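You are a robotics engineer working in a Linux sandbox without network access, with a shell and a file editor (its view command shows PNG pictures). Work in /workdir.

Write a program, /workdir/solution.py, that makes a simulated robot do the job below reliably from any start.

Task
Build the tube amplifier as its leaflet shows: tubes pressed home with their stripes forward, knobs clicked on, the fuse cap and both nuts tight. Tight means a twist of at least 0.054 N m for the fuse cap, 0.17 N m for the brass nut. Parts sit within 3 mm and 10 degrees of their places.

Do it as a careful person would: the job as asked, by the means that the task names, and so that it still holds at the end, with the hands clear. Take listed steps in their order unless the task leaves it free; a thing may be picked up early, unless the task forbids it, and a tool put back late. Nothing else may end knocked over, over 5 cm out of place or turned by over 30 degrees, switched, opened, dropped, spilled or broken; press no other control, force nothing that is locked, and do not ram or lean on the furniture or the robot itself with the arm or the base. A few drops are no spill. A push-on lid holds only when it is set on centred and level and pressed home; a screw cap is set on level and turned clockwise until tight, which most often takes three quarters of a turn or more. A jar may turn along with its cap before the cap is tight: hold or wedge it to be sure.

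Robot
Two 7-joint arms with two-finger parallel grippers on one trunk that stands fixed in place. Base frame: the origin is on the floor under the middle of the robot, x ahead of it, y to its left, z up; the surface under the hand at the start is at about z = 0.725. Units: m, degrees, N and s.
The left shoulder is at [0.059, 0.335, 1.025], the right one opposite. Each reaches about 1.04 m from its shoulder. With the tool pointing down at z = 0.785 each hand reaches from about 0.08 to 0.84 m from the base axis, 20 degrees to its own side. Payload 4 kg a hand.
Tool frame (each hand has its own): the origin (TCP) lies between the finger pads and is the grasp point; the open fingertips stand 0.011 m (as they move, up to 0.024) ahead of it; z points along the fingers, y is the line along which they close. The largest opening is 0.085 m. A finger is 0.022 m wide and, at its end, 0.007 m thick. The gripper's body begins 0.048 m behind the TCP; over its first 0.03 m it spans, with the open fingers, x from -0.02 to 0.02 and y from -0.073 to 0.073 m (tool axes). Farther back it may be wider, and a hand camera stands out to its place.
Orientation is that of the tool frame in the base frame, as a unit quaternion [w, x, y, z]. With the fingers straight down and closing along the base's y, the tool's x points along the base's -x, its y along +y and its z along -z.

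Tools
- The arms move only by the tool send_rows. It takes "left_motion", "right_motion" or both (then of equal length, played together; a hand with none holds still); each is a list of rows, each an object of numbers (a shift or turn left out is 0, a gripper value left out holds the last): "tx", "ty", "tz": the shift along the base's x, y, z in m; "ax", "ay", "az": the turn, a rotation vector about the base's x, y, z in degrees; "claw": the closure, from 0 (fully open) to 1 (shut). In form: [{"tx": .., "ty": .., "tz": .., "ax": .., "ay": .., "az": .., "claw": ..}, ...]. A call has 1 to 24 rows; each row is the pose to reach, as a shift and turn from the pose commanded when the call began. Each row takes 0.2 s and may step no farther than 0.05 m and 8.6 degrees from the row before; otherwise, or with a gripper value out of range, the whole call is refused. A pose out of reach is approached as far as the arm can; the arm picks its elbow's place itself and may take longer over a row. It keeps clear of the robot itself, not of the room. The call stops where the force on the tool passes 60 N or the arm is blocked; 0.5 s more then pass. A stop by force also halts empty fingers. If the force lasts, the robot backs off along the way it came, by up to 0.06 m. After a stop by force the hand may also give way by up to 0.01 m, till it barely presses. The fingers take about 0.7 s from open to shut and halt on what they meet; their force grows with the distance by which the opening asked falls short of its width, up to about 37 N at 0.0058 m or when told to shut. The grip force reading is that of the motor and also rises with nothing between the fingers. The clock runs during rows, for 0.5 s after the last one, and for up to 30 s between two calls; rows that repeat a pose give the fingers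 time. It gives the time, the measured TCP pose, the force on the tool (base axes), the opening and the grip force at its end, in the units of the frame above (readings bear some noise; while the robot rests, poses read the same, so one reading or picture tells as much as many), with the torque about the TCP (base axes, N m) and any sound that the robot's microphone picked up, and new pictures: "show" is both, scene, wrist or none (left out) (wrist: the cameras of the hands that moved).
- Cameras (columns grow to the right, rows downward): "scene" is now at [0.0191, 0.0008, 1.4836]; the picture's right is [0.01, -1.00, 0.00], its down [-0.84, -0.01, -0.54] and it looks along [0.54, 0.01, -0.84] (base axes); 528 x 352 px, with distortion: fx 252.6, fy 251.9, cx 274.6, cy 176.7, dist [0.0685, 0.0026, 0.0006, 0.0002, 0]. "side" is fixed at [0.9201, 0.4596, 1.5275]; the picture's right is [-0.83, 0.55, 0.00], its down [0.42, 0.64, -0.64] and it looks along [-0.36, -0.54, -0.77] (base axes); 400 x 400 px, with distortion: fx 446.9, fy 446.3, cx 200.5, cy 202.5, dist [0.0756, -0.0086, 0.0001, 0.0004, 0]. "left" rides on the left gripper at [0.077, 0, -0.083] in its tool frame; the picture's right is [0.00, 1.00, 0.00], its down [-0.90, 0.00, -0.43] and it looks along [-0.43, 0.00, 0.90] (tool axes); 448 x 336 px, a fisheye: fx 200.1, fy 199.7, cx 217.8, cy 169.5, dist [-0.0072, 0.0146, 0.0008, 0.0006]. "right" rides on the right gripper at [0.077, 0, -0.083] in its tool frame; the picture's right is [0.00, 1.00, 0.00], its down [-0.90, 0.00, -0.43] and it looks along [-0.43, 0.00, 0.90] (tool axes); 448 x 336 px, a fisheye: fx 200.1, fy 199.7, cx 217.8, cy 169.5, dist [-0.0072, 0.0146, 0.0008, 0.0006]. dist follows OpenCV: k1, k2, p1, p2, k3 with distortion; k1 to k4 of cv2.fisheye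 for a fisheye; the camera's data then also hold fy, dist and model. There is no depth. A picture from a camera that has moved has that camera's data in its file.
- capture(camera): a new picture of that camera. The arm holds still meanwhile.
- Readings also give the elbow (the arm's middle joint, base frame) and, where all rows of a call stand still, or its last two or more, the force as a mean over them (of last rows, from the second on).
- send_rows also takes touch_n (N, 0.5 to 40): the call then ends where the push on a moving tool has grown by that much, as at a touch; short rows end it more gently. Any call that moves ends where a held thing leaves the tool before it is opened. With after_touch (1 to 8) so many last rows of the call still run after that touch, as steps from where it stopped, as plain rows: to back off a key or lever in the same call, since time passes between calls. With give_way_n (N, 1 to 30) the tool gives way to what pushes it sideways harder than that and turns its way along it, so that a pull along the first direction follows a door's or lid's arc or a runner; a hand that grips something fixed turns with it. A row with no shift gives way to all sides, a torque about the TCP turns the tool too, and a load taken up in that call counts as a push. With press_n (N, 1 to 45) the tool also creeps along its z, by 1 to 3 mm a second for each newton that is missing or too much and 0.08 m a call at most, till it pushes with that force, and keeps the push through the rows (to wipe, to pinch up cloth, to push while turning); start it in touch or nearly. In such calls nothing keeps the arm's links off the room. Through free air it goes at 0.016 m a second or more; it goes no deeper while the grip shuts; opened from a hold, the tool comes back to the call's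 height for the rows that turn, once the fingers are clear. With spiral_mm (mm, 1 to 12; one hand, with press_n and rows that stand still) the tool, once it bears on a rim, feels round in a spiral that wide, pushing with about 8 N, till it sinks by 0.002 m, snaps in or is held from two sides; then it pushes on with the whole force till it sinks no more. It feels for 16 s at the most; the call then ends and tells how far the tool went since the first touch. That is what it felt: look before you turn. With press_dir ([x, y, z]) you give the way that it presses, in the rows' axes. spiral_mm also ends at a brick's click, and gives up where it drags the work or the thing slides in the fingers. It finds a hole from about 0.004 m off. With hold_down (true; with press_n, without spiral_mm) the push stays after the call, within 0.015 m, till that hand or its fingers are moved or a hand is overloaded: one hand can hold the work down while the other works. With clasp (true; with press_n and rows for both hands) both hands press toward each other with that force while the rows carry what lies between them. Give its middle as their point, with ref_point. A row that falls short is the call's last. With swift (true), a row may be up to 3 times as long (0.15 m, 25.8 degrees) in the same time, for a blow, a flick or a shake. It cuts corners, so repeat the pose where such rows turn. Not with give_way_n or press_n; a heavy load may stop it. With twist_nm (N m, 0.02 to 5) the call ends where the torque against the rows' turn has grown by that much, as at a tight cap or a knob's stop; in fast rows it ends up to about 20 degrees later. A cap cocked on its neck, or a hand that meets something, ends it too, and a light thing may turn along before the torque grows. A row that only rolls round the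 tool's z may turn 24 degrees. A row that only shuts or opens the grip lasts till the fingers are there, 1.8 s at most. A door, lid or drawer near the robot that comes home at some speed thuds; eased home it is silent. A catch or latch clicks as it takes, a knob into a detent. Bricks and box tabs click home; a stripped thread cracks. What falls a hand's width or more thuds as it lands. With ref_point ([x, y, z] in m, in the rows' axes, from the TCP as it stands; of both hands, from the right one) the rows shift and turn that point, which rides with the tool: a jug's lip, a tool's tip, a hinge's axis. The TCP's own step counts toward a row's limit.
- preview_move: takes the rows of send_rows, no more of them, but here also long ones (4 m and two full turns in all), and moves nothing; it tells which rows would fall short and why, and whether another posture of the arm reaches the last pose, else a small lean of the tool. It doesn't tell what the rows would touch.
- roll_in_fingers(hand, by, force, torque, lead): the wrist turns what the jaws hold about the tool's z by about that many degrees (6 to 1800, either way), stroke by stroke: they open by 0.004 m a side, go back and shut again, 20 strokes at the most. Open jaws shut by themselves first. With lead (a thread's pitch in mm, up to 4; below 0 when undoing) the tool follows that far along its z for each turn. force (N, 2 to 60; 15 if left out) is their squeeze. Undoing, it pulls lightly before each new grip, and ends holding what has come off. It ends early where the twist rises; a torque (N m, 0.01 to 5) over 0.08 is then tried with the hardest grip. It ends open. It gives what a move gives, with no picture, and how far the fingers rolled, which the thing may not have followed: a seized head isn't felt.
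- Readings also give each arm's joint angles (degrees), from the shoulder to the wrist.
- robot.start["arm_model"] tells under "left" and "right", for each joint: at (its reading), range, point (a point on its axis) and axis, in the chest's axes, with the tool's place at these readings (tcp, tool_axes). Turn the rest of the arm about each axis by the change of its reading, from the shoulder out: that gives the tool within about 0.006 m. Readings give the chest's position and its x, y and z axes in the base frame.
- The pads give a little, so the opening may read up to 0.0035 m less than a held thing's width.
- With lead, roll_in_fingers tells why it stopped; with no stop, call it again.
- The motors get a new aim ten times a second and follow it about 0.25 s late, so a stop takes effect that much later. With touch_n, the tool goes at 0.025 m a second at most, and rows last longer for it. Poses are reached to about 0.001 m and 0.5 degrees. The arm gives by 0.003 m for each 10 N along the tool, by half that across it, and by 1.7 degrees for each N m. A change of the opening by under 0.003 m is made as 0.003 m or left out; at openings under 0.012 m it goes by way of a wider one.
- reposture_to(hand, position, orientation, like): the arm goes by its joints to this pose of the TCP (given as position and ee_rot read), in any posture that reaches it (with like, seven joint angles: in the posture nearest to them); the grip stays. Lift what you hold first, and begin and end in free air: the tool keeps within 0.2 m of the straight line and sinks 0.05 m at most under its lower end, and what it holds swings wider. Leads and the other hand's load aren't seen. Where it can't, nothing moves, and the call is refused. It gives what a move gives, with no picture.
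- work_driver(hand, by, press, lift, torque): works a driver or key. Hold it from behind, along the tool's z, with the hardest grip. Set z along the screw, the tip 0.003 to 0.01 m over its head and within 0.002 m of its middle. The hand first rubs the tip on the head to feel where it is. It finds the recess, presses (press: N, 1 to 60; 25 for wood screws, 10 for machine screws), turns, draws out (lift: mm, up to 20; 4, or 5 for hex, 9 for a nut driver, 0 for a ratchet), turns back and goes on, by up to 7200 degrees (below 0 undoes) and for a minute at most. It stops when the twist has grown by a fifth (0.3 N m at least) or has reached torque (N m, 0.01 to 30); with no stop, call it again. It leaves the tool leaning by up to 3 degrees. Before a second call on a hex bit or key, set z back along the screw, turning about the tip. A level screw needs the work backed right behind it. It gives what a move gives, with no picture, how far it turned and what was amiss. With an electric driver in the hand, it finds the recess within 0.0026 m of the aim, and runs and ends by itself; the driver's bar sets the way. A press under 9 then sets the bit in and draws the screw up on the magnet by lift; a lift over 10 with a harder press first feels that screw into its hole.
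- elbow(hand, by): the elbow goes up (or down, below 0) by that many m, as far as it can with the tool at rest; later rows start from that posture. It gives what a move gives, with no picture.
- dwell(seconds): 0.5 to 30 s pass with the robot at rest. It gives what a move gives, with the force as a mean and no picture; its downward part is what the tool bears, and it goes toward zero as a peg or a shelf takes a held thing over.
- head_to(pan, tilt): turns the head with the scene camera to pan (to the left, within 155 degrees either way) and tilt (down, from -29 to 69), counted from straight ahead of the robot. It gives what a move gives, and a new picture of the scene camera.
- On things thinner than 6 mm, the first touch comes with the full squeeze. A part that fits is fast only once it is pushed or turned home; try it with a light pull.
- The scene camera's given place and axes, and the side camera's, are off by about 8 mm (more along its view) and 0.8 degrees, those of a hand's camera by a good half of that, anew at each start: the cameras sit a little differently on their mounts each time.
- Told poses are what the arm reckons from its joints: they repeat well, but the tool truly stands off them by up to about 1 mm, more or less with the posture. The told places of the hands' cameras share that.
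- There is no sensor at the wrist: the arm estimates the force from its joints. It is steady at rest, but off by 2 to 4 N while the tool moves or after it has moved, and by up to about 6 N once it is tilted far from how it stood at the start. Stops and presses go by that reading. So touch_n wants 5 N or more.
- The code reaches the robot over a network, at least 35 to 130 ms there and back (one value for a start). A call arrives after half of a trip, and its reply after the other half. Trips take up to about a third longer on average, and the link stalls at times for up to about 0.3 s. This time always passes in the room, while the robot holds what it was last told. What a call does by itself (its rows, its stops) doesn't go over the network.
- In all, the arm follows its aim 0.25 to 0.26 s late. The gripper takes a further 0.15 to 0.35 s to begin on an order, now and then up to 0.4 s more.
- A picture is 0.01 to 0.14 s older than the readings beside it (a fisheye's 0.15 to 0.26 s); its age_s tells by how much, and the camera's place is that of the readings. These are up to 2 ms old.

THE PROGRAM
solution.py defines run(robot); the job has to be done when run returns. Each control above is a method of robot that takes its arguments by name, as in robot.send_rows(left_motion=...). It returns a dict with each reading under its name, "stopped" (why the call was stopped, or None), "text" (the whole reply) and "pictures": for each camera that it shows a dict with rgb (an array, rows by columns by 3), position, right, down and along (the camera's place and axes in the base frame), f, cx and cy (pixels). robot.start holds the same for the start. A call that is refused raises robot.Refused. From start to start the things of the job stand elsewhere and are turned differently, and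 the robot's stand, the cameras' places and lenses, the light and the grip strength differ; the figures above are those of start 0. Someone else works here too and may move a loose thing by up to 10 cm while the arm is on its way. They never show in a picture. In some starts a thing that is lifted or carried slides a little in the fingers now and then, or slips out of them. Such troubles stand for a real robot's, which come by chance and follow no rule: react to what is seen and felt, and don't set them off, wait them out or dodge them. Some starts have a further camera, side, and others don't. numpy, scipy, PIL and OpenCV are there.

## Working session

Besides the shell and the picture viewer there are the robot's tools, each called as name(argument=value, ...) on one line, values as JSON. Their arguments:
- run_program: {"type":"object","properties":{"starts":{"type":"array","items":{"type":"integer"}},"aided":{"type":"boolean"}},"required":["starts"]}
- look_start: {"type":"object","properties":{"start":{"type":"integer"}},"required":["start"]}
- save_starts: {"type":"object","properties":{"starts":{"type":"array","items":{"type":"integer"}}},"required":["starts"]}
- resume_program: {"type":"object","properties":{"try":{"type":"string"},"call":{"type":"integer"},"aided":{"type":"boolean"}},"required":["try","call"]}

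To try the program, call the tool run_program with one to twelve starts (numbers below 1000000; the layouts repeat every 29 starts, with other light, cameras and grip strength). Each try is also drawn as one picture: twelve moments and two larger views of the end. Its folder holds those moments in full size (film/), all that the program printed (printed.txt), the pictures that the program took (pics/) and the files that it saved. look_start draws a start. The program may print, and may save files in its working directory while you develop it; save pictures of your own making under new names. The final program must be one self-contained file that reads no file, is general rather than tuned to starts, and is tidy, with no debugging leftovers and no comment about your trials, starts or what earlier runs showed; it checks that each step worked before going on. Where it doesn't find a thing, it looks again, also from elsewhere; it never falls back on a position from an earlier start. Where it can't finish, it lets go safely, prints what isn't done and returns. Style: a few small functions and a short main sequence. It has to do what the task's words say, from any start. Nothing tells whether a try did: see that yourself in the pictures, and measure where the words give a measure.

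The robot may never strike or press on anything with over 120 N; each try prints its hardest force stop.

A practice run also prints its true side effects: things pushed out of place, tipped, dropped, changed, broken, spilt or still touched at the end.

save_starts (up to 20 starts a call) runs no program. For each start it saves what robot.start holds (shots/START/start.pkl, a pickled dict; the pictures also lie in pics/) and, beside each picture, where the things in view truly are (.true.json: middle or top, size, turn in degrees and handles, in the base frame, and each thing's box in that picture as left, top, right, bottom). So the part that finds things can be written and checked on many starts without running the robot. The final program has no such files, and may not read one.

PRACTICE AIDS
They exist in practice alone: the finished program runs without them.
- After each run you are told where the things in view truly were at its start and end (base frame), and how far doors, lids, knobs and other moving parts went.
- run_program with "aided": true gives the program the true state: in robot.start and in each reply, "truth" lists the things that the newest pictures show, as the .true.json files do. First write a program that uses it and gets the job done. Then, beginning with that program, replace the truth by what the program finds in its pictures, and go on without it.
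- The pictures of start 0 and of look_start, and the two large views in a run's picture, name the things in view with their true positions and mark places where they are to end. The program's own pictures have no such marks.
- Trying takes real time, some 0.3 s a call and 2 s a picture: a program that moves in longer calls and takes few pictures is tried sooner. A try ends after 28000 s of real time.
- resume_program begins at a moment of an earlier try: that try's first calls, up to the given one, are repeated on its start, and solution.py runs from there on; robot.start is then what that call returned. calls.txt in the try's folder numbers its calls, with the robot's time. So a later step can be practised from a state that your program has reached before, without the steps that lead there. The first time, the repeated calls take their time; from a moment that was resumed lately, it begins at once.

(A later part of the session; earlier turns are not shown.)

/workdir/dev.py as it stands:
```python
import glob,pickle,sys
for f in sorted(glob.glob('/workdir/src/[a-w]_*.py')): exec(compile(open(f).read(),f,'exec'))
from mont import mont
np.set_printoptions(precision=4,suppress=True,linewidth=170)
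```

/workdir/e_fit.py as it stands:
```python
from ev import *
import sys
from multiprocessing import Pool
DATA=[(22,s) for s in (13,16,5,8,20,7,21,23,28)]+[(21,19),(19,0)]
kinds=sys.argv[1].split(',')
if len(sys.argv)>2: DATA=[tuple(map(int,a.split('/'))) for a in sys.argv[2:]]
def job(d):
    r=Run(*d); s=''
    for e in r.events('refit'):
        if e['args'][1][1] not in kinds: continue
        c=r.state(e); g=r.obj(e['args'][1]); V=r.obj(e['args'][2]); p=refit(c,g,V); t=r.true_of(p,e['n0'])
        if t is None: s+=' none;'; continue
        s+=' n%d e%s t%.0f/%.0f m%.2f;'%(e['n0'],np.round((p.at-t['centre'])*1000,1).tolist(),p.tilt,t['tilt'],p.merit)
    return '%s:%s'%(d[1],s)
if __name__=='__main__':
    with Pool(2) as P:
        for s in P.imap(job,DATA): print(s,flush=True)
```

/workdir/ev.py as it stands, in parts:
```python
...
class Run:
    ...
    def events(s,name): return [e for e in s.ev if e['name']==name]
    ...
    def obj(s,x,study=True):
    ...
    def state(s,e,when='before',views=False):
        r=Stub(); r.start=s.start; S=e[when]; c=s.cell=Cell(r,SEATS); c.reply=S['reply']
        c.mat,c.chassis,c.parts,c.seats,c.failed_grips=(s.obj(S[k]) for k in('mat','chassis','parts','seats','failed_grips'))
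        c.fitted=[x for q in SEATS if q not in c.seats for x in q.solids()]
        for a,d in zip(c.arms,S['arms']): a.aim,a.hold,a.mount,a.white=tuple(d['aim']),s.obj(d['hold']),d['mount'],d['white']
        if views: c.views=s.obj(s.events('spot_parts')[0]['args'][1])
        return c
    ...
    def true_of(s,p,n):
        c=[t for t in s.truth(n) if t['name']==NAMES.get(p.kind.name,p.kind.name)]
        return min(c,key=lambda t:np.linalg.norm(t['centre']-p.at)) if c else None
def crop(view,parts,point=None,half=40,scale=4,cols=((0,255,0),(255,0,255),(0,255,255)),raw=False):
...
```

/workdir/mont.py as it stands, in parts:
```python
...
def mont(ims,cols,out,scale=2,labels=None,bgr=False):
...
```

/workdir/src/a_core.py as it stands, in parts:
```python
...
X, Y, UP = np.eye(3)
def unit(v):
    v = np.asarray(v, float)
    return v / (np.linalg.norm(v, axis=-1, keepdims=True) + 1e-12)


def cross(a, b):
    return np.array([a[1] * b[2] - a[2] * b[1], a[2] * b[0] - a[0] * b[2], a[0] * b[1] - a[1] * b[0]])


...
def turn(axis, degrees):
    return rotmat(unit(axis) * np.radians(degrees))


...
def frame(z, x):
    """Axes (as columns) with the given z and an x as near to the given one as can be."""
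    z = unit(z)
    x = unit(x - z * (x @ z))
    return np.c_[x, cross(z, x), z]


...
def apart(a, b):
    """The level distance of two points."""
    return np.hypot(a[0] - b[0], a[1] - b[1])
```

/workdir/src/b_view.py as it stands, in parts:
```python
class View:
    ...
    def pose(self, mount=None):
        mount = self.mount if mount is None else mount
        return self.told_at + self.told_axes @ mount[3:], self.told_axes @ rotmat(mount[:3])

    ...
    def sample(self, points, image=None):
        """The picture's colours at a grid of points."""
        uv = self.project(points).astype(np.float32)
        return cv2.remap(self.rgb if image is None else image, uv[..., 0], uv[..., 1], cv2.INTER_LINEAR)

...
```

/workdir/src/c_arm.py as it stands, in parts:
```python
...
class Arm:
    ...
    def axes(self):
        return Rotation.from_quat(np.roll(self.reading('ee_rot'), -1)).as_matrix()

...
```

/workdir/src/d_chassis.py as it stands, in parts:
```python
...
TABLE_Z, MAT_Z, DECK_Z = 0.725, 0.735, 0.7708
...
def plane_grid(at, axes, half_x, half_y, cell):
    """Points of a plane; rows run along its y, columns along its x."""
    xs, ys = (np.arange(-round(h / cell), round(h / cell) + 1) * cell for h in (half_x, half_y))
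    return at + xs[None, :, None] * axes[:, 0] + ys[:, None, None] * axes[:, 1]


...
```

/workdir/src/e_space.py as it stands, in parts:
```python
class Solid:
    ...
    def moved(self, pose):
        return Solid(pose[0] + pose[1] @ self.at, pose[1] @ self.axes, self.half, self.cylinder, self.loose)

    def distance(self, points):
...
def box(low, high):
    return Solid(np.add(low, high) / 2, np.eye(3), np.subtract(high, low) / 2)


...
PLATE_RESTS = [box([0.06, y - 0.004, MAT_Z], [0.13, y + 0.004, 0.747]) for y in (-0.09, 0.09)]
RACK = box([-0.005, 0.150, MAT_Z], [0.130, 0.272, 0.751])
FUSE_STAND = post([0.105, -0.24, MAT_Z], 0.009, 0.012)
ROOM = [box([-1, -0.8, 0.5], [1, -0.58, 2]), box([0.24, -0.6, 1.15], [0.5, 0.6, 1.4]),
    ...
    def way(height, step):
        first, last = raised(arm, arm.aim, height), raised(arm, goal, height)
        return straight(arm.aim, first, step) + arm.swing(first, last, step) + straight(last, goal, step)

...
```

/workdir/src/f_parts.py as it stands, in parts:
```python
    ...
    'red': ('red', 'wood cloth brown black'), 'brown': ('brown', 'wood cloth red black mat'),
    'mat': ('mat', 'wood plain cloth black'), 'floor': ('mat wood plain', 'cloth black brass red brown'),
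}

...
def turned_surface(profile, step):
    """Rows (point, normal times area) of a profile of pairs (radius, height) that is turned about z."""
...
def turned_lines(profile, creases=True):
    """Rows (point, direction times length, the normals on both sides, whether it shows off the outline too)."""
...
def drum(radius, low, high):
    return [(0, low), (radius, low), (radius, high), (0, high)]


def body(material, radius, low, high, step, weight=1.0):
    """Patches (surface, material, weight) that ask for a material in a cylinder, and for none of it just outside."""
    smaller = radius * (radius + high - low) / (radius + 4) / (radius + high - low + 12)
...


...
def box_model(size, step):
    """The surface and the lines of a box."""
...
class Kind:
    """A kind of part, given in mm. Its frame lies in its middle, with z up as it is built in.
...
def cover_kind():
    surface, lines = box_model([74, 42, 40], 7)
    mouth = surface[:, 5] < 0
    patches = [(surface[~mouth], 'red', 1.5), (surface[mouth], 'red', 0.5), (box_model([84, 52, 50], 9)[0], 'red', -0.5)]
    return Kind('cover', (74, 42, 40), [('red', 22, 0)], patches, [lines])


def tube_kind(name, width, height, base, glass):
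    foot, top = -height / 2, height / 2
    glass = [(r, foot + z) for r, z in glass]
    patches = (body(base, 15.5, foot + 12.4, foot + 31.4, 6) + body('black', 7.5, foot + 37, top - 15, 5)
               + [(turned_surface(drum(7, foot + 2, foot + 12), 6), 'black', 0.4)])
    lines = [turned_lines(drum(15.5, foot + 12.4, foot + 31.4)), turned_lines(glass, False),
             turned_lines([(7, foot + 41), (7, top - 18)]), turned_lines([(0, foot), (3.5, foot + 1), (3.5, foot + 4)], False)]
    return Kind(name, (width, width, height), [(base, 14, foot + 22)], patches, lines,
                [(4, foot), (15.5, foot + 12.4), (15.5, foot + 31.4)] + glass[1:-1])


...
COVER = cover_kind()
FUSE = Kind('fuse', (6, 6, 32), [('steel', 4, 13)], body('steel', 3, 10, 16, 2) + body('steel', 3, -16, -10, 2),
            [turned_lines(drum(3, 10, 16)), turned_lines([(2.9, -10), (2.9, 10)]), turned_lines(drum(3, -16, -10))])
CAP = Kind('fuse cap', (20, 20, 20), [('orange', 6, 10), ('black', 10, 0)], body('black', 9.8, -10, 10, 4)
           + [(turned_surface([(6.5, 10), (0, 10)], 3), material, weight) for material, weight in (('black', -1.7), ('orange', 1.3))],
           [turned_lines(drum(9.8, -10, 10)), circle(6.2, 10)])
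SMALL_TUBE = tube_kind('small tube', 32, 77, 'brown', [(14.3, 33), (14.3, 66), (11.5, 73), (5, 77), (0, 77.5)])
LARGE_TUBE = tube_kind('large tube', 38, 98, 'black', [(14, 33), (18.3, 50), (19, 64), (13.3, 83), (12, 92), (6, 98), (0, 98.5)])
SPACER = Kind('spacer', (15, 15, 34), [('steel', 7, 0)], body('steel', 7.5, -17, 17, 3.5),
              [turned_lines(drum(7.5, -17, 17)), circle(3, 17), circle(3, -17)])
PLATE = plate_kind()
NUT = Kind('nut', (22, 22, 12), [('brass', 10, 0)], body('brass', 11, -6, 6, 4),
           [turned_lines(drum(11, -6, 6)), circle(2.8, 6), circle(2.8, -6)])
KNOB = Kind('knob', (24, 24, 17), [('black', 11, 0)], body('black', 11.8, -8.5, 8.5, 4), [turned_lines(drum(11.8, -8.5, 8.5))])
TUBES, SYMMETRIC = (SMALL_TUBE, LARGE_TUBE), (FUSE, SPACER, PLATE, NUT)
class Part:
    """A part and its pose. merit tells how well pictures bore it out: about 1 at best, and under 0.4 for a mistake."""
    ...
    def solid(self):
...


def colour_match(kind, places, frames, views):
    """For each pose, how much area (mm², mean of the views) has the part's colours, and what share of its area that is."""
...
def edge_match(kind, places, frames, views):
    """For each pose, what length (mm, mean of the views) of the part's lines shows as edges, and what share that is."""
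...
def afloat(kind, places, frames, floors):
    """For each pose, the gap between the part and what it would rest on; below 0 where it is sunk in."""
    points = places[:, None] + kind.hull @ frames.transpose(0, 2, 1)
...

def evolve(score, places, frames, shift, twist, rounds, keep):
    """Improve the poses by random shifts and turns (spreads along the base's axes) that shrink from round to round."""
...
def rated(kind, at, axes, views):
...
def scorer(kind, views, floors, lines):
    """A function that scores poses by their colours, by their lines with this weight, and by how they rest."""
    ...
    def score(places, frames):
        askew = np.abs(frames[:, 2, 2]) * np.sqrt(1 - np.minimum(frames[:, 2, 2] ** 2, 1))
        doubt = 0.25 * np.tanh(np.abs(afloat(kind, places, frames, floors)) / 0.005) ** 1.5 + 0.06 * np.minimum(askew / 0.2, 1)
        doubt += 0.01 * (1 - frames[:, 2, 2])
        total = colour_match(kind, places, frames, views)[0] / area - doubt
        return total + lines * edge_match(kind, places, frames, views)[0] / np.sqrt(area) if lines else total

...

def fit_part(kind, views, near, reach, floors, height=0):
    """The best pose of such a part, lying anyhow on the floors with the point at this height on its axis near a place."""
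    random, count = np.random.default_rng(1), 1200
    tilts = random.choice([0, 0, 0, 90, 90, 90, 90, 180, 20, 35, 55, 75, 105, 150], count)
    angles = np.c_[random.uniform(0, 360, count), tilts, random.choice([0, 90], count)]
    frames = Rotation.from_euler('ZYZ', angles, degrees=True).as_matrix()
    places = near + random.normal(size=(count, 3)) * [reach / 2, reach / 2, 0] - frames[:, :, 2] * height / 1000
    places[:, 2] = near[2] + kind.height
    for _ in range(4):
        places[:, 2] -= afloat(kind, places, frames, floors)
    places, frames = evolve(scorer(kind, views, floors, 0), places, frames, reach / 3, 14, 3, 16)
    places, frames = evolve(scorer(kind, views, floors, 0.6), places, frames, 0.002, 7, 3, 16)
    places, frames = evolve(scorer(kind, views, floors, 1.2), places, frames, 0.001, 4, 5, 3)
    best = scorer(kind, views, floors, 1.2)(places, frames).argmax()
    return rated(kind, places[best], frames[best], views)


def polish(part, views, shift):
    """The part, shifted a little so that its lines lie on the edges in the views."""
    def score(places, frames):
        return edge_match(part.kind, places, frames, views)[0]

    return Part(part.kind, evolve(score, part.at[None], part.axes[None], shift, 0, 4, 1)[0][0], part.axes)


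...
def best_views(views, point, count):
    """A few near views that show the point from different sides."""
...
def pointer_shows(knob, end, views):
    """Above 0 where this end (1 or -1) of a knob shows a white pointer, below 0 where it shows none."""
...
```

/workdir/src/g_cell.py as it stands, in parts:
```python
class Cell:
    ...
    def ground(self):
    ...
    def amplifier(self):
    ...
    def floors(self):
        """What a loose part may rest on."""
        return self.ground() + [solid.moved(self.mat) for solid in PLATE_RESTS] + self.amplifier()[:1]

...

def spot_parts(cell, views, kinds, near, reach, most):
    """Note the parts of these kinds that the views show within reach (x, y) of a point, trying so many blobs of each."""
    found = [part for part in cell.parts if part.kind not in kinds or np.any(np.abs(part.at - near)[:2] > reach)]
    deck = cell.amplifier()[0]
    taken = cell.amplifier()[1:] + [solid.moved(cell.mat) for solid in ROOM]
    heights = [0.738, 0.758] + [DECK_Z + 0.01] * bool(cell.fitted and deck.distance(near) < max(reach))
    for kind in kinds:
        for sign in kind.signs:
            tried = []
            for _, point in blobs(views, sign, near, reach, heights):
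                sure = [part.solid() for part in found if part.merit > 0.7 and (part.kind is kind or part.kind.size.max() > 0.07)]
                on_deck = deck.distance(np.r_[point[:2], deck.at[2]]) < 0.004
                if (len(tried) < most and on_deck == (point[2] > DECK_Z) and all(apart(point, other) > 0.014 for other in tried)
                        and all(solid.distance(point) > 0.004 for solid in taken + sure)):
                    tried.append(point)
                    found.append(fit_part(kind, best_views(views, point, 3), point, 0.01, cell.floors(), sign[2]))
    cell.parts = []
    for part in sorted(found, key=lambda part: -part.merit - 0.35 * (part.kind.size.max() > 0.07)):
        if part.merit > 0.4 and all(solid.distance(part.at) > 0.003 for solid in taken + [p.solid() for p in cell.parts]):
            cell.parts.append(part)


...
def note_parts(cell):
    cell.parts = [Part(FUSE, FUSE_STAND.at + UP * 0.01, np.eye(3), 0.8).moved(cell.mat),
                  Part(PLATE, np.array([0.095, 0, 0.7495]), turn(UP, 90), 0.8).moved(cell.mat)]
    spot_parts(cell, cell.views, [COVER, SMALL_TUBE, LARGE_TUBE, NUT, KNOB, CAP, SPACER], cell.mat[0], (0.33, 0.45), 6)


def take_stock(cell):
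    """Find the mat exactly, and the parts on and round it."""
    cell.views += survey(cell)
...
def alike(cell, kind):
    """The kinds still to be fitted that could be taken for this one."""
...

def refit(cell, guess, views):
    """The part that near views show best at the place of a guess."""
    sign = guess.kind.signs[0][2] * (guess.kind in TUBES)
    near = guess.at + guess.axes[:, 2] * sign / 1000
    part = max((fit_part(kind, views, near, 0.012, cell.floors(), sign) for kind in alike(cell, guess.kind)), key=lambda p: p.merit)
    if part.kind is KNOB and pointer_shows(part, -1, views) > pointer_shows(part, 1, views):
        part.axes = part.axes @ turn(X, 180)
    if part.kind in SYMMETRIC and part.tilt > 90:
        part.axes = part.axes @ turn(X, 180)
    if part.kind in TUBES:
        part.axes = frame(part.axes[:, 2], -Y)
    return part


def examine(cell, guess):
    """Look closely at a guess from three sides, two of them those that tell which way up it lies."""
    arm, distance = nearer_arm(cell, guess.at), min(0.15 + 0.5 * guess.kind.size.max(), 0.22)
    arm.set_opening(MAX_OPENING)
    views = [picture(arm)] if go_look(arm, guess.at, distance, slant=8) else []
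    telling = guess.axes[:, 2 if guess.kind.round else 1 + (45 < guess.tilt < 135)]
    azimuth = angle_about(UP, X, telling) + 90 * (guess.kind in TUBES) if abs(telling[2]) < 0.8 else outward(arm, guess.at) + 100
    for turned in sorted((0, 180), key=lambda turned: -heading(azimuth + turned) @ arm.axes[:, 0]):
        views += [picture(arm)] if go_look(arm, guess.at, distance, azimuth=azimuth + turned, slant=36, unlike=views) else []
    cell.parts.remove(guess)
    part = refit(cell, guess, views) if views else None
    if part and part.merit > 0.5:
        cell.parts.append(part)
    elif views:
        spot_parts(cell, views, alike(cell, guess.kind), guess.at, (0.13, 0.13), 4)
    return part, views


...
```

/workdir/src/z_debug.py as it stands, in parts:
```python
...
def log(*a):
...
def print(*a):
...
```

View /workdir/v/a.png

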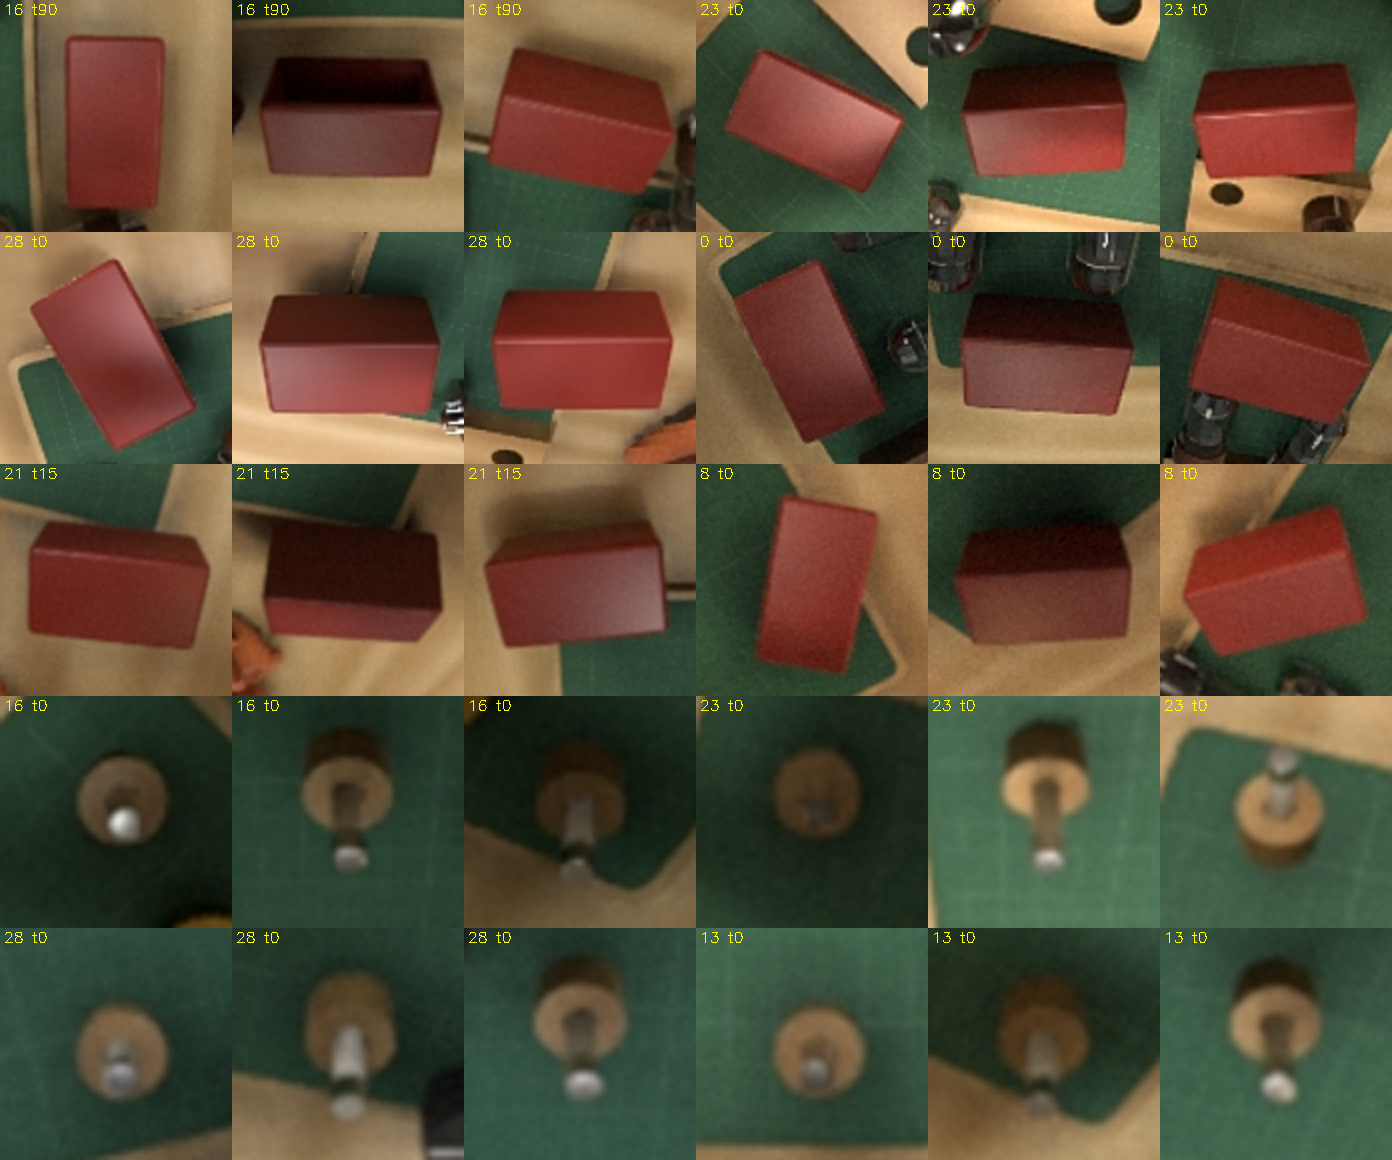

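```bash
cd /workdir && python - <<'E'
p='src/f_parts.py'; s=open(p).read()
s=s.replace("""    'mat': ('mat', 'wood plain cloth black'), 'floor': ('mat wood plain', 'cloth black brass red brown'),
""","""    'white': ('steel plain', 'mat wood cloth black'), 'grey': ('black steel', 'mat wood cloth red'),
    'mat': ('mat', 'wood plain cloth black'), 'floor': ('mat wood plain', 'cloth black brass red brown'),
""")
s=s.replace("""    mouth = surface[:, 5] < 0
    patches = [(surface[~mouth], 'red', 1.5), (surface[mouth], 'red', 0.5), (box_model([84, 52, 50], 9)[0], 'red', -0.5)]
    return Kind('cover', (74, 42, 40), [('red', 22, 0)], patches, [lines])
""","""    return Kind('cover', (74, 42, 40), [('red', 22, 0)], [(surface, 'red', 1.3), (box_model([84, 52, 50], 9)[0], 'red', -0.5)], [lines])
""")
old=s[s.index("    patches = (body(base, 15.5"):s.index("    return Kind(name, (width")]
s=s.replace(old,"""    patches = [(turned_surface(drum(15.5, foot + 12.4, foot + 31.4)[:3], 6), base, 1.7),
               (turned_surface(drum(19.5, foot + 9, foot + 31.4)[:3], 7), base, -0.7),
               (turned_surface(drum(6, foot + 40, top - 19)[1:3], 5), 'black', 1.7),
               (turned_surface(drum(11, foot + 42, top - 21)[1:3], 7), 'black', -0.35),
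               (turned_surface(glass[-4:], 5), 'grey', 1.2), (turned_surface(drum(7, foot + 2, foot + 12)[:3], 6), 'grey', 0.4)]
    lines = [turned_lines(drum(15.5, foot + 12.4, foot + 31.4)), turned_lines(glass, False),
             turned_lines([(6.3, foot + 41), (6.3, top - 19)]), turned_lines([(0, foot), (3.5, foot + 1), (3.5, foot + 4)], False)]
""")
s=s.replace("""FUSE = Kind('fuse', (6, 6, 32), [('steel', 4, 13)], body('steel', 3, 10, 16, 2) + body('steel', 3, -16, -10, 2),
            [turned_lines(drum(3, 10, 16)), turned_lines([(2.9, -10), (2.9, 10)]), turned_lines(drum(3, -16, -10))])
""","""FUSE = Kind('fuse', (6, 6, 32), [('white', 4, 13)], body('white', 3, 10, 16, 2) + body('white', 3, -16, -10, 2),
            [turned_lines(drum(3, 10, 16)), turned_lines([(2.9, -10), (2.9, 10)]), turned_lines(drum(3, -16, -10))])
FUSE_END = Kind('fuse', (6, 6, 32), [], body('white', 3, 10, 16, 2), [turned_lines(drum(3, 10, 16)), turned_lines([(2.9, -2), (2.9, 10)])])
STAND = Kind('stand', (18, 18, 32), [], body('mat', 9, -16, -4, 4, -1), [turned_lines(drum(9, -16, -4)), FUSE_END.lines])
""")
s=s.replace("[(14.3, 33), (14.3, 66), (11.5, 73), (5, 77), (0, 77.5)])","[(14.3, 33), (14.3, 66), (11.5, 73), (5, 77), (0, 77.5)])")
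s=s.replace("[(14, 33), (18.3, 50), (19, 64), (13.3, 83), (12, 92), (6, 98), (0, 98.5)])","[(14, 33), (18.3, 50), (19, 64), (13.3, 83), (12.8, 88), (11.5, 93), (6, 98), (0, 98.5)])")
s=s.replace("[('steel', 7, 0)], body('steel', 7.5, -17, 17, 3.5),","[('white', 7, 0)], body('white', 7.5, -17, 17, 3.5),")
s=s.replace("""        doubt += 0.01 * (1 - frames[:, 2, 2])
""","""        doubt += 0.01 * (1 - frames[:, 2, 2]) + 0.3 * (frames[:, 2, 2] < -0.5) * (kind in TUBES)
""")
s+='''

def mouth_shows(cover, views):
    """How much brighter the rim of the cover's lower face looks than its middle; about 0 for a closed face."""
    face = plane_grid(cover.at - cover.axes[:, 2] * COVER.height / 2, cover.axes, 0.039, 0.01, 0.001)
    contrasts = [0]
    for view in views:
        if unit(face[10, 39] - view.pose()[0]) @ cover.axes[:, 2] > 0.25 and view.sample(face, view.clear).mean() > 0.9:
            red = np.log(np.maximum(np.median(view.sample(face) @ [1, -1, 0], 0), 0) + 8)
            contrasts.append(min(red[:9].max() - np.median(red[10:20]), red[-9:].max() - np.median(red[-20:-10])))
    return max(contrasts)
'''
open(p,'w').write(s)

p='src/e_space.py'; s=open(p).read()
s=s.replace("RACK = box([-0.005, 0.150, MAT_Z], [0.130, 0.272, 0.751])\n","""RACK = box([-0.003, 0.154, MAT_Z], [0.129, 0.266, 0.751])
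RACK_TOP = [box([low, 0.156, MAT_Z], [high, 0.264, 0.751]) for low, high in ((-0.002, 0.009), (0.031, 0.094), (0.116, 0.128))]
""")
open(p,'w').write(s)

p='src/g_cell.py'; s=open(p).read()
s=s.replace("for solid in PLATE_RESTS] + self.amplifier()[:1]","for solid in PLATE_RESTS + RACK_TOP] + self.amplifier()[:1]")
s=s.replace("heights = [0.738, 0.758] +","heights = [0.738, 0.753, 0.768] +")
s=s.replace("""                sure = [part.solid() for part in found if part.merit > 0.7 and (part.kind is kind or part.kind.size.max() > 0.07)]
                on_deck = deck.distance(np.r_[point[:2], deck.at[2]]) < 0.004
                if (len(tried) < most and on_deck == (point[2] > DECK_Z) and all(apart(point, other) > 0.014 for other in tried)
                        and all(solid.distance(point) > 0.004 for solid in taken + sure)):
""","""                sure = [part.solid() for part in found if part.merit > 0.7 and (part.kind is kind or part.kind.size.max() > 0.07)]
                if (len(tried) < most and covers(deck, point) == (point[2] > DECK_Z) and all(apart(point, other) > 0.014 for other in tried)
                        and all(solid.distance(point) > 0.004 for solid in taken) and not any(covers(solid, point) for solid in sure)):
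""")
s=s.replace("""def spot_parts(cell,""","""def covers(solid, point):
    return solid.distance(np.r_[point[:2], solid.at[2]]) < 0.004


def spot_parts(cell,""")
old=s[s.index("def refit(cell"):s.index("def examine(")]
s=s.replace(old,'''def refit(cell, guess, views):
    """The part that near views show best at the place of a guess."""
    if guess.kind is FUSE and apart(guess.at, FUSE_STAND.moved(cell.mat).at) < 0.008:
        at = evolve(scorer(STAND, views, cell.ground(), 1.2), guess.at[None], np.eye(3)[None], 0.003, 0, 7, 1)[0][0]
        return Part(FUSE, at, np.eye(3), rated(FUSE_END, at, np.eye(3), views).merit)
    sign = guess.kind.signs[0][2] * (guess.kind in TUBES)
    near = guess.at + guess.axes[:, 2] * sign / 1000
    part = max((fit_part(kind, views, near, 0.012, cell.floors(), sign) for kind in alike(cell, guess.kind)), key=lambda p: p.merit)
    if part.kind is COVER:
        ways = [Part(COVER, part.at, part.axes @ turn(X, angle), part.merit) for angle in (0, 90, 180, 270)]
        part = max(ways, key=lambda way: mouth_shows(way, views) + 0.4 * (way.tilt < 45))
    if part.kind is KNOB and pointer_shows(part, -1, views) > pointer_shows(part, 1, views):
        part.axes = part.axes @ turn(X, 180)
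    if part.kind in SYMMETRIC and part.tilt > 90:
        part.axes = part.axes @ turn(X, 180)
    if part.kind in TUBES:
        part.axes = frame(part.axes[:, 2], -Y)
    return part


''')
open(p,'w').write(s)
E
time python e_fit.py cover,fuse; time python e_fit.py "large tube,small tube,spacer"
```

```text
13: n148 e[0.1, -0.5, -0.5] t0/0 m0.64; n229 e[0.6, -0.5, -1.6] t0/0 m1.03;
16: n109 e[-0.6, -0.0, -0.6] t0/0 m0.77; n200 e[-1.0, 0.5, -2.9] t1/90 m1.02;
5: n136 e[-0.3, -0.3, -0.4] t0/0 m0.76; n237 e[-0.1, -1.2, -2.2] t2/0 m1.15;
8: n126 e[0.3, 0.7, -0.7] t0/0 m0.86; n233 e[-0.0, 0.6, -0.7] t1/0 m1.20;
20: n141 e[-1.7, 1.0, -0.3] t0/0 m0.99; n209 e[0.4, -0.1, -0.4] t3/0 m1.23;
7: n132 e[0.5, -0.4, -0.2] t0/0 m0.80; n203 e[0.3, 0.1, -0.6] t0/0 m1.28;
21: n142 e[0.1, 0.5, -0.6] t0/0 m0.94; n256 e[0.8, -0.9, -2.4] t14/15 m1.06;
23: n129 e[-0.1, -1.1, -0.5] t0/0 m0.58; n219 e[-0.7, -0.5, -2.5] t0/0 m1.25;
28: n155 e[-0.6, 0.4, 0.2] t0/0 m0.85; n256 e[0.7, -0.4, -0.7] t1/0 m1.18;
19: n140 e[-0.1, -1.0, -1.0] t0/0 m0.86; n233 e[0.6, 0.5, -1.8] t0/0 m1.18;
0: n84 e[0.2, -1.3, -3.1] t2/0 m1.19; n108 e[-2.6, -0.9, -3.4] t3/90 m1.13; n131 e[-1.0, -0.8, -3.0] t1/0 m1.14; n155 e[-0.6, 0.5, 0.6] t0/0 m0.64;
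13: n125 e[0.2, -0.5, -0.6] t0/0 m0.96; n160 e[-0.9, 0.8, -0.3] t5/0 m0.95; n205 e[0.4, -0.3, 0.8] t0/0 m0.83; n217 e[0.1, -6.3, 5.0] t8/0 m0.63; n240 e[0.4, -0.0, 0.4] t1/0 m0.49; n252 e[0.3, -1.1, -0.7] t93/92 m0.84;
16: n132 e[-0.5, -0.2, -0.8] t1/0 m1.03; n177 e[0.1, -0.4, -0.5] t2/0 m0.99; n211 e[-0.2, -0.8, -0.7] t92/92 m0.87; n222 e[-1.2, 0.5, -0.4] t81/79 m0.72; n233 e[-1.3, -0.6, 0.8] t87/86 m0.81; n244 e[-1.2, -1.0, -1.1] t87/86 m0.79;
5: n112 e[-0.7, 0.8, -0.0] t88/90 m0.97; n192 e[-0.3, -0.1, -0.5] t1/0 m0.99; n205 e[-1.4, -1.5, 1.0] t91/92 m0.86; n215 e[-1.0, -0.6, 0.7] t1/0 m0.65; n226 e[-1.5, -0.1, 1.0] t1/0 m0.67; n248 e[-1.4, -0.5, 0.7] t93/92 m0.73;
8: n115 e[0.4, 0.7, -0.1] t1/0 m0.94; n197 e[0.6, 0.8, -0.5] t1/0 m0.81; n210 e[-0.5, -0.6, 0.1] t90/90 m0.82; n220 e[-1.0, 0.1, 1.8] t91/92 m0.84; n244 e[-1.2, -0.6, 0.6] t92/92 m0.83; n255 e[-1.2, 0.2, 0.5] t91/90 m0.84;
20: n131 e[-0.9, 1.4, 0.0] t1/0 m1.02; n186 e[-1.0, 1.2, 0.0] t1/0 m0.83; n220 e[-0.4, -0.2, 0.8] t85/86 m0.84; n232 e[-0.3, -0.1, -0.8] t88/86 m0.95; n244 e[-0.6, -0.1, -0.1] t92/92 m0.86; n255 e[-0.7, -0.5, 0.2] t91/92 m0.65;
7: n121 e[0.1, -0.7, -0.6] t1/0 m0.97; n189 e[0.6, -0.5, -0.3] t0/0 m0.83; n213 e[0.9, 0.8, 0.6] t52/54 m0.96; n224 e[0.2, 0.2, -0.4] t86/86 m0.97; n235 e[0.4, 0.4, 0.6] t88/86 m0.91; n246 e[1.3, 1.2, -0.4] t90/92 m0.90;
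21: n107 e[0.2, -0.5, -0.2] t90/90 m0.67; n120 e[1.1, 0.7, 0.6] t86/90 m0.73; n213 e[-0.4, -0.7, 0.5] t86/86 m0.77; n223 e[0.2, -1.2, 0.1] t92/92 m0.79; n243 e[35.9, 19.4, 0.5] t92/90 m0.10; n268 e[0.8, -1.5, 0.6] t92/92 m0.68;
23: n174 e[0.2, -1.1, 0.0] t1/0 m1.08; n184 e[-1.7, -1.3, -2.7] t82/73 m0.79; n207 e[-0.7, -1.0, 0.5] t1/0 m0.64; n229 e[-0.0, -1.3, 1.0] t1/0 m0.71; n239 e[0.3, -0.8, 0.5] t1/0 m0.81; n251 e[-0.6, -0.3, -0.2] t77/78 m0.84;
28: n177 e[-1.1, 0.5, -0.3] t0/0 m1.00; n190 e[-0.9, 0.0, 0.5] t0/0 m1.00; n214 e[0.3, -1.2, -0.3] t89/92 m0.87; n224 e[0.3, -0.5, 0.6] t0/0 m0.81; n235 e[0.3, -0.9, 0.7] t88/92 m0.88; n245 e[-0.0, -0.3, 0.5] t100/102 m0.86;
19: n117 e[-0.1, -1.0, -0.5] t1/0 m0.93; n211 e[1.3, 0.1, 0.9] t1/0 m0.89; n221 e[1.4, 0.9, -0.8] t92/92 m0.87; n245 e[0.7, 0.7, -0.3] t91/90 m0.87; n255 e[1.0, 1.1, 0.5] t109/108 m0.71;
0:
real	0m19.650s
user	0m28.423s
sys	0m5.087s

real	0m51.826s
user	1m40.138s
sys	0m1.407s
```

```bash
cd /workdir && cat > t2.py <<'E'
from ev import *
import matplotlib
ims=[];labels=[]
for d,n in (((22,16),200),((19,0),108),((22,28),256),((22,21),256),((22,8),233)):
    r=Run(*d); e=[e for e in r.events('refit') if e['n0']==n][0]
    c=r.state(e); V=r.obj(e['args'][2]); p=refit(c,r.obj(e['args'][1]),V)
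    for a in (0,90,180,270):
        cover=Part(COVER,p.at,p.axes@turn(X,a))
        face = plane_grid(cover.at - cover.axes[:, 2] * COVER.height / 2, cover.axes, 0.039, 0.01, 0.001)
        for view in V:
            f=unit(face[10, 39] - view.pose()[0]) @ cover.axes[:, 2]
            if f>0.25 and cover.tilt<150:
                red=np.median(view.sample(face) @ [1, -1, 0], 0)
                print(d,a,'%.2f %.2f'%(f,view.sample(face, view.clear).mean()),red[:22:2].round().astype(int).tolist(),red[-21::2].round().astype(int).tolist())
r=Run(22,13)
for n in (217,240):
    e=[e for e in r.events('refit') if e['n0']==n][0]
    c=r.state(e); V=r.obj(e['args'][2]); p=refit(c,r.obj(e['args'][1]),V); t=r.true_of(p,n)
    q=Part(p.kind,np.array(t['centre']),np.eye(3))
    print(rated(q.kind,q.at,q.axes,V).merit,[ (colour_match(q.kind,q.at[None],q.axes[None],[v])[1].round(2),edge_match(q.kind,q.at[None],q.axes[None],[v])[1].round(2)) for v in V])
    for v in V: ims.append(crop(v,[p,q],half=65,scale=3)); labels.append('')
mont(ims,3,'v/a.png',1,labels)
E
sed -i '/import matplotlib/d' t2.py; python t2.py
```

```text
(22, 16) 90 0.52 1.00 [24, 30, 45, 56, 56, 57, 58, 57, 58, 57, 58] [56, 56, 57, 55, 55, 56, 55, 49, 35, 24, 22]
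(22, 16) 270 0.51 1.00 [20, 22, 27, 29, 29, 22, 23, 24, 26, 28, 29] [15, 16, 14, 12, 10, 12, 17, 19, 16, 11, 10]
(19, 0) 90 0.56 1.00 [27, 30, 50, 68, 68, 68, 68, 68, 67, 68, 67] [72, 72, 72, 71, 69, 71, 72, 73, 64, 38, 29]
(19, 0) 270 0.46 1.00 [20, 23, 28, 25, 23, 19, 15, 16, 16, 19, 19] [27, 28, 28, 28, 26, 26, 25, 30, 33, 31, 27]
(22, 28) 90 0.52 1.00 [-25, -10, 38, 60, 59, 60, 61, 62, 63, 64, 64] [69, 69, 69, 70, 70, 70, 70, 69, 69, 57, 38]
(22, 28) 270 0.56 1.00 [-21, -15, 10, 26, 28, 29, 30, 30, 30, 31, 31] [41, 41, 41, 41, 42, 42, 42, 43, 43, 37, 32]
(22, 21) 90 0.31 1.00 [17, 20, 31, 39, 41, 42, 42, 43, 43, 41, 41] [44, 42, 44, 44, 45, 44, 44, 44, 39, 32, 28]
(22, 21) 90 0.85 1.00 [25, 24, 24, 26, 27, 27, 27, 27, 27, 27, 26] [27, 27, 28, 28, 27, 28, 29, 29, 28, 27, 28]
(22, 21) 270 0.27 1.00 [21, 25, 32, 36, 34, 36, 37, 36, 37, 36, 36] [36, 36, 36, 37, 36, 37, 37, 36, 33, 29, 26]
(22, 8) 90 0.48 1.00 [48, 64, 82, 89, 90, 89, 90, 91, 89, 89, 90] [85, 86, 85, 85, 84, 83, 83, 85, 72, 23, -13]
(22, 8) 270 0.54 1.00 [29, 26, 27, 27, 29, 27, 28, 28, 28, 28, 29] [31, 31, 32, 33, 33, 32, 33, 29, 14, -8, -14]
0.7803733713335786 [(array([0.28], dtype=float32), array([0.35])), (array([0.28], dtype=float32), array([0.42])), (array([0.24], dtype=float32), array([0.41]))]
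0.45350734081633975 [(array([0.13], dtype=float32), array([0.3])), (array([0.11], dtype=float32), array([0.34])), (array([0.07], dtype=float32), array([0.18]))]
```

View /workdir/v/a.png

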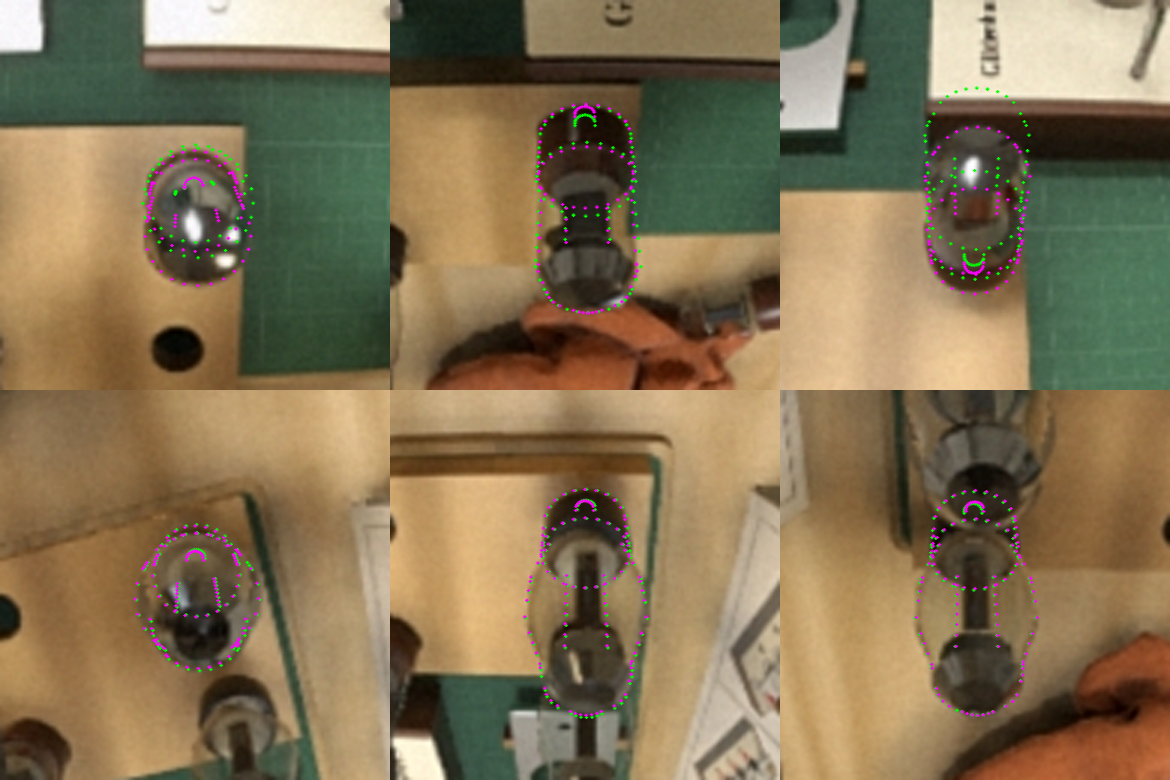

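```bash
cd /workdir && cat > t2.py <<'E'
from ev import *
ims=[];labels=[]
for d,n in (((22,16),200),((19,0),108),((22,28),256),((22,21),256),((22,8),233),((22,5),237),((19,0),84),((22,23),219)):
    r=Run(*d); e=[e for e in r.events('refit') if e['n0']==n][0]
    c=r.state(e); V=r.obj(e['args'][2]); p=refit(c,r.obj(e['args'][1]),V)
    for a in (90,270):
        cover=Part(COVER,p.at,p.axes@turn(X,a))
        ax=frame(cover.axes[:,2],cross(UP,cover.axes[:,2]))
        face = plane_grid(cover.at - cover.axes[:, 2] * 0.0205, ax, 0.043, 0.026, 0.0003)
        for view in V:
            f=unit(cover.at - view.pose()[0]) @ cover.axes[:, 2]
            if f>0.4 and cover.tilt<150:
                ims.append(np.ascontiguousarray(np.clip(view.sample(face)[::-1]*2,0,255).astype(np.uint8))); labels.append('%d %d'%(d[1],a))
mont(ims,4,'v/a.png',1,labels)
E
python t2.py
```

```text
(no output)
```

View /workdir/v/a.png

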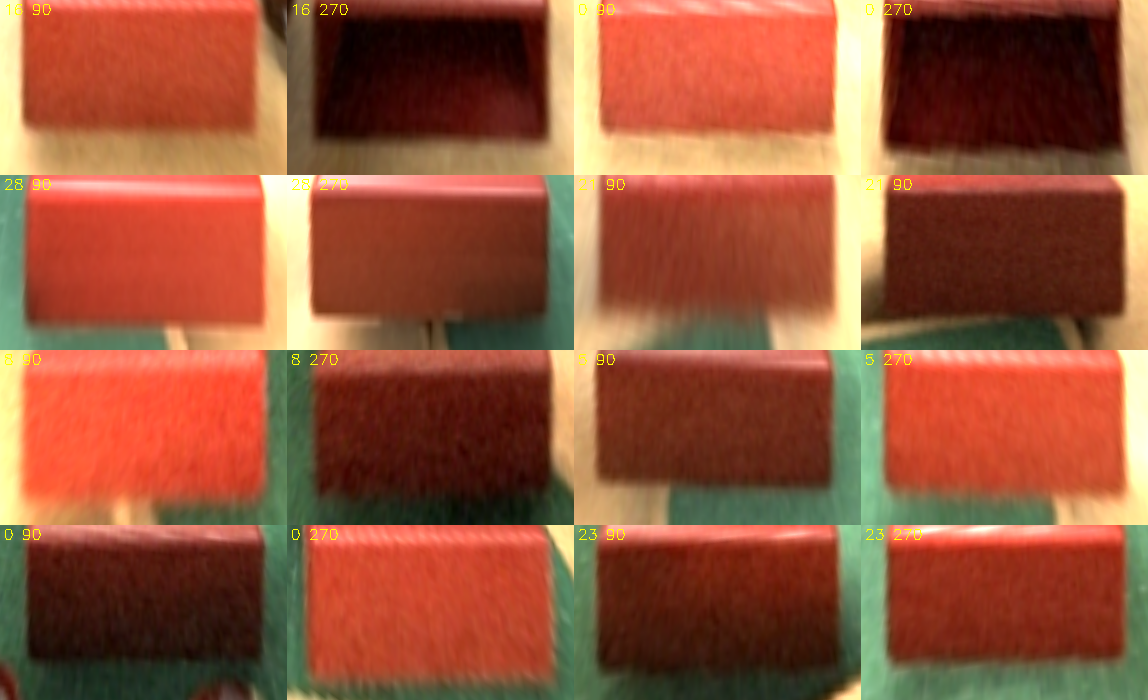

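```bash
cd /workdir && python - <<'E'
p='src/f_parts.py'; s=open(p).read()
old=s[s.index("def mouth_shows"):]
s=s.replace(old,'''def mouth_shows(cover, views):
    """How much darker the cover's lower face looks on the side nearer to a camera; about 0 for a closed face."""
    face = plane_grid(cover.at - cover.axes[:, 2] * COVER.height / 2, cover.axes, 0.022, 0.014, 0.001)
    contrasts = [0]
    for view in views:
        way = unit(face[14, 22] - view.pose()[0]) @ cover.axes
        if way[2] > 0.25 and view.sample(face, view.clear).mean() > 0.9:
            red = np.log(view.sample(face)[..., 0] + 8)
            contrasts.append(np.sign(way[1]) * (np.median(red[-8:]) - np.median(red[:8])))
    return max(contrasts)
''')
old=s[s.index("def fit_part("):s.index("def polish(")]
s=s.replace(old,'''def settle(kind, places, frames, views, floors):
    """The best pose near these."""
    places, frames = evolve(scorer(kind, views, floors, 0.6), places, frames, 0.002, 7, 3, min(len(places), 16))
    places, frames = evolve(scorer(kind, views, floors, 1.2), places, frames, 0.001, 4, 5, min(len(places), 3))
    best = scorer(kind, views, floors, 1.2)(places, frames).argmax()
    return rated(kind, places[best], frames[best], views)


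def fit_part(kind, views, near, reach, floors, height=0, guesses=()):
    """The best pose of such a part, lying anyhow on the floors with the point at this height on its axis near a place."""
    random, count = np.random.default_rng(1), 1200
    tilts = random.choice([0, 0, 0, 90, 90, 90, 90, 180, 20, 35, 55, 75, 105, 150], count)
    angles = np.c_[random.uniform(0, 360, count), tilts, random.choice([0, 90], count)]
    frames = Rotation.from_euler('ZYZ', angles, degrees=True).as_matrix()
    places = near + random.normal(size=(count, 3)) * [reach / 2, reach / 2, 0] - frames[:, :, 2] * height / 1000
    places[:, 2] = near[2] + kind.height
    for _ in range(4):
        places[:, 2] -= afloat(kind, places, frames, floors)
    places, frames = evolve(scorer(kind, views, floors, 0), places, frames, reach / 3, 14, 3, 16)
    places[:len(guesses)], frames[:len(guesses)] = [guess.at for guess in guesses], [guess.axes for guess in guesses]
    return settle(kind, places, frames, views, floors)


''')
s=s.replace("""    places[:len(guesses)], frames[:len(guesses)] = [guess.at for guess in guesses], [guess.axes for guess in guesses]
""","""    if guess:
        places[-1], frames[-1] = guess.at, guess.axes
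""").replace("height=0, guesses=()):","height=0, guess=None):")
open(p,'w').write(s)
p='src/g_cell.py'; s=open(p).read()
s=s.replace("cell.floors(), sign) for kind","cell.floors(), sign, guess) for kind")
s=s.replace("if part and part.merit > 0.5:","if part and part.merit > 0.42:")
s=s.replace("""                  Part(PLATE, np.array([0.095, 0, 0.7495]), turn(UP, 90), 0.8).moved(cell.mat)]
""","""                  Part(PLATE, np.array([0.095, 0, 0.7495]), turn(UP, 90), 0.8).moved(cell.mat)]
    for (kind, x), y in product(((SMALL_TUBE, 0.02), (LARGE_TUBE, 0.105)), (0.18, 0.243)):
        guess = Part(kind, np.array([x, y, 0.7386 + kind.height / 2]), np.eye(3)).moved(cell.mat)
        cell.parts.append(settle(kind, guess.at[None], guess.axes[None], best_views(cell.views, guess.at, 4), cell.floors()))
        print('SLOT',kind.name,round(cell.parts[-1].merit,2),round(cell.parts[-1].tilt))
""")
s=s.replace("""    found = [part for part in cell.parts if part.kind not in kinds or np.any(np.abs(part.at - near)[:2] > reach)]
""","""    found = list(cell.parts)
""")
s=s.replace("[COVER, SMALL_TUBE, LARGE_TUBE, NUT, KNOB, CAP, SPACER], cell.mat[0], (0.33, 0.45), 6)","[COVER, SMALL_TUBE, LARGE_TUBE, NUT, KNOB, CAP, SPACER], cell.mat[0], (0.33, 0.45), 7)")
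open(p,'w').write(s)
E
python e_fit.py cover 22/16 19/0 22/8 22/23 22/28 22/21 22/5; time python e_spot.py > o.txt; grep -v SLOT o.txt; grep SLOT o.txt | awk '{printf "%s%s/%s ",substr($2,1,1),$4,$5}'
```

```text
16: n200 e[0.2, 0.4, -1.4] t90/90 m0.99;
0: n84 e[-0.6, -1.4, -3.6] t1/0 m1.22; n108 e[-1.1, -0.3, -2.2] t90/90 m1.01; n131 e[-1.0, -0.8, -3.0] t1/0 m1.14;
8: n233 e[0.0, 0.3, -1.2] t2/0 m1.22;
23: n219 e[-1.2, -0.4, -2.7] t1/0 m1.24;
28: n256 e[1.1, 0.1, -1.0] t3/0 m1.16;
21: n256 e[1.0, -1.0, -2.4] t14/15 m1.05;
5: n237 e[-0.1, -1.2, -1.3] t2/0 m1.12;
13 cpu61: knob() e4 t3/30 m1.03; FALSE large tube[88, -41, 74]0.76 large tube[81, -41, 74]0.61
16 cpu63: cover() e4 t3/90 m0.75; FALSE large tube[84, -43, 74]0.61 knob[96, -41, 74]0.49 spacer[82, -15, 74]0.48 spacer[84, 23, 74]0.47
5 cpu71: FALSE large tube[88, -46, 74]0.74 large tube[81, -46, 74]0.61
8 cpu71: cover() e2 t178/0 m1.03; MISS spacer@[76, -18, 74]/0; FALSE knob[79, -46, 74]0.54
20 cpu70: knob(fuse) e2 t92/93 m1.05; FALSE large tube[83, -41, 77]0.82 spacer[74, -1, 74]0.49 fuse cap[53, -46, 75]0.41
7 cpu72: MISS spacer@[76, -18, 74]/0; FALSE large tube[88, -46, 74]0.70 large tube[81, -46, 74]0.60 nut[88, 6, 74]0.44 fuse cap[48, -52, 75]0.43 spacer[51, -50, 73]0.42 fuse cap[88, 3, 73]0.41
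21 cpu76: cover() e5 t100/15 m1.13; MISS small tube@[72, 18, 77]/92; fuse cap(knob) e0 t79/87 m0.93; FALSE large tube[83, -41, 77]0.77 large tube[92, -41, 74]0.73 small tube[99, 15, 75]0.48
23 cpu78: MISS spacer@[77, -18, 74]/73; nut() e5 t1/30 m1.01; FALSE large tube[88, -51, 74]0.74 large tube[79, -51, 77]0.72 spacer[51, -55, 74]0.44
28 cpu65: FALSE large tube[79, -55, 77]0.72
19 cpu67: MISS spacer@[81, -26, 73]/90; FALSE large tube[92, -51, 74]0.73 large tube[86, -51, 74]0.60 spacer[84, -29, 74]0.57
0 cpu64: FALSE large tube[93, -41, 74]0.71 large tube[86, -41, 74]0.60 spacer[73, 3, 74]0.52
s0.82/1 s-0.47/7 l0.76/1 l0.68/0 s-0.34/4 s-0.33/10 l0.79/0 l0.72/1 s-0.42/4 s-0.38/20 l-0.17/3 l-0.27/7 s0.56/1 s-0.38/10 l-0.26/23 l0.63/0 s-0.38/3 s-0.4/13 l0.72/0 l-0.22/11 s-0.3/4 s-0.43/4 l0.84/1 l0.72/0 
real	7m20.971s
user	12m57.971s
sys	0m23.492s
```

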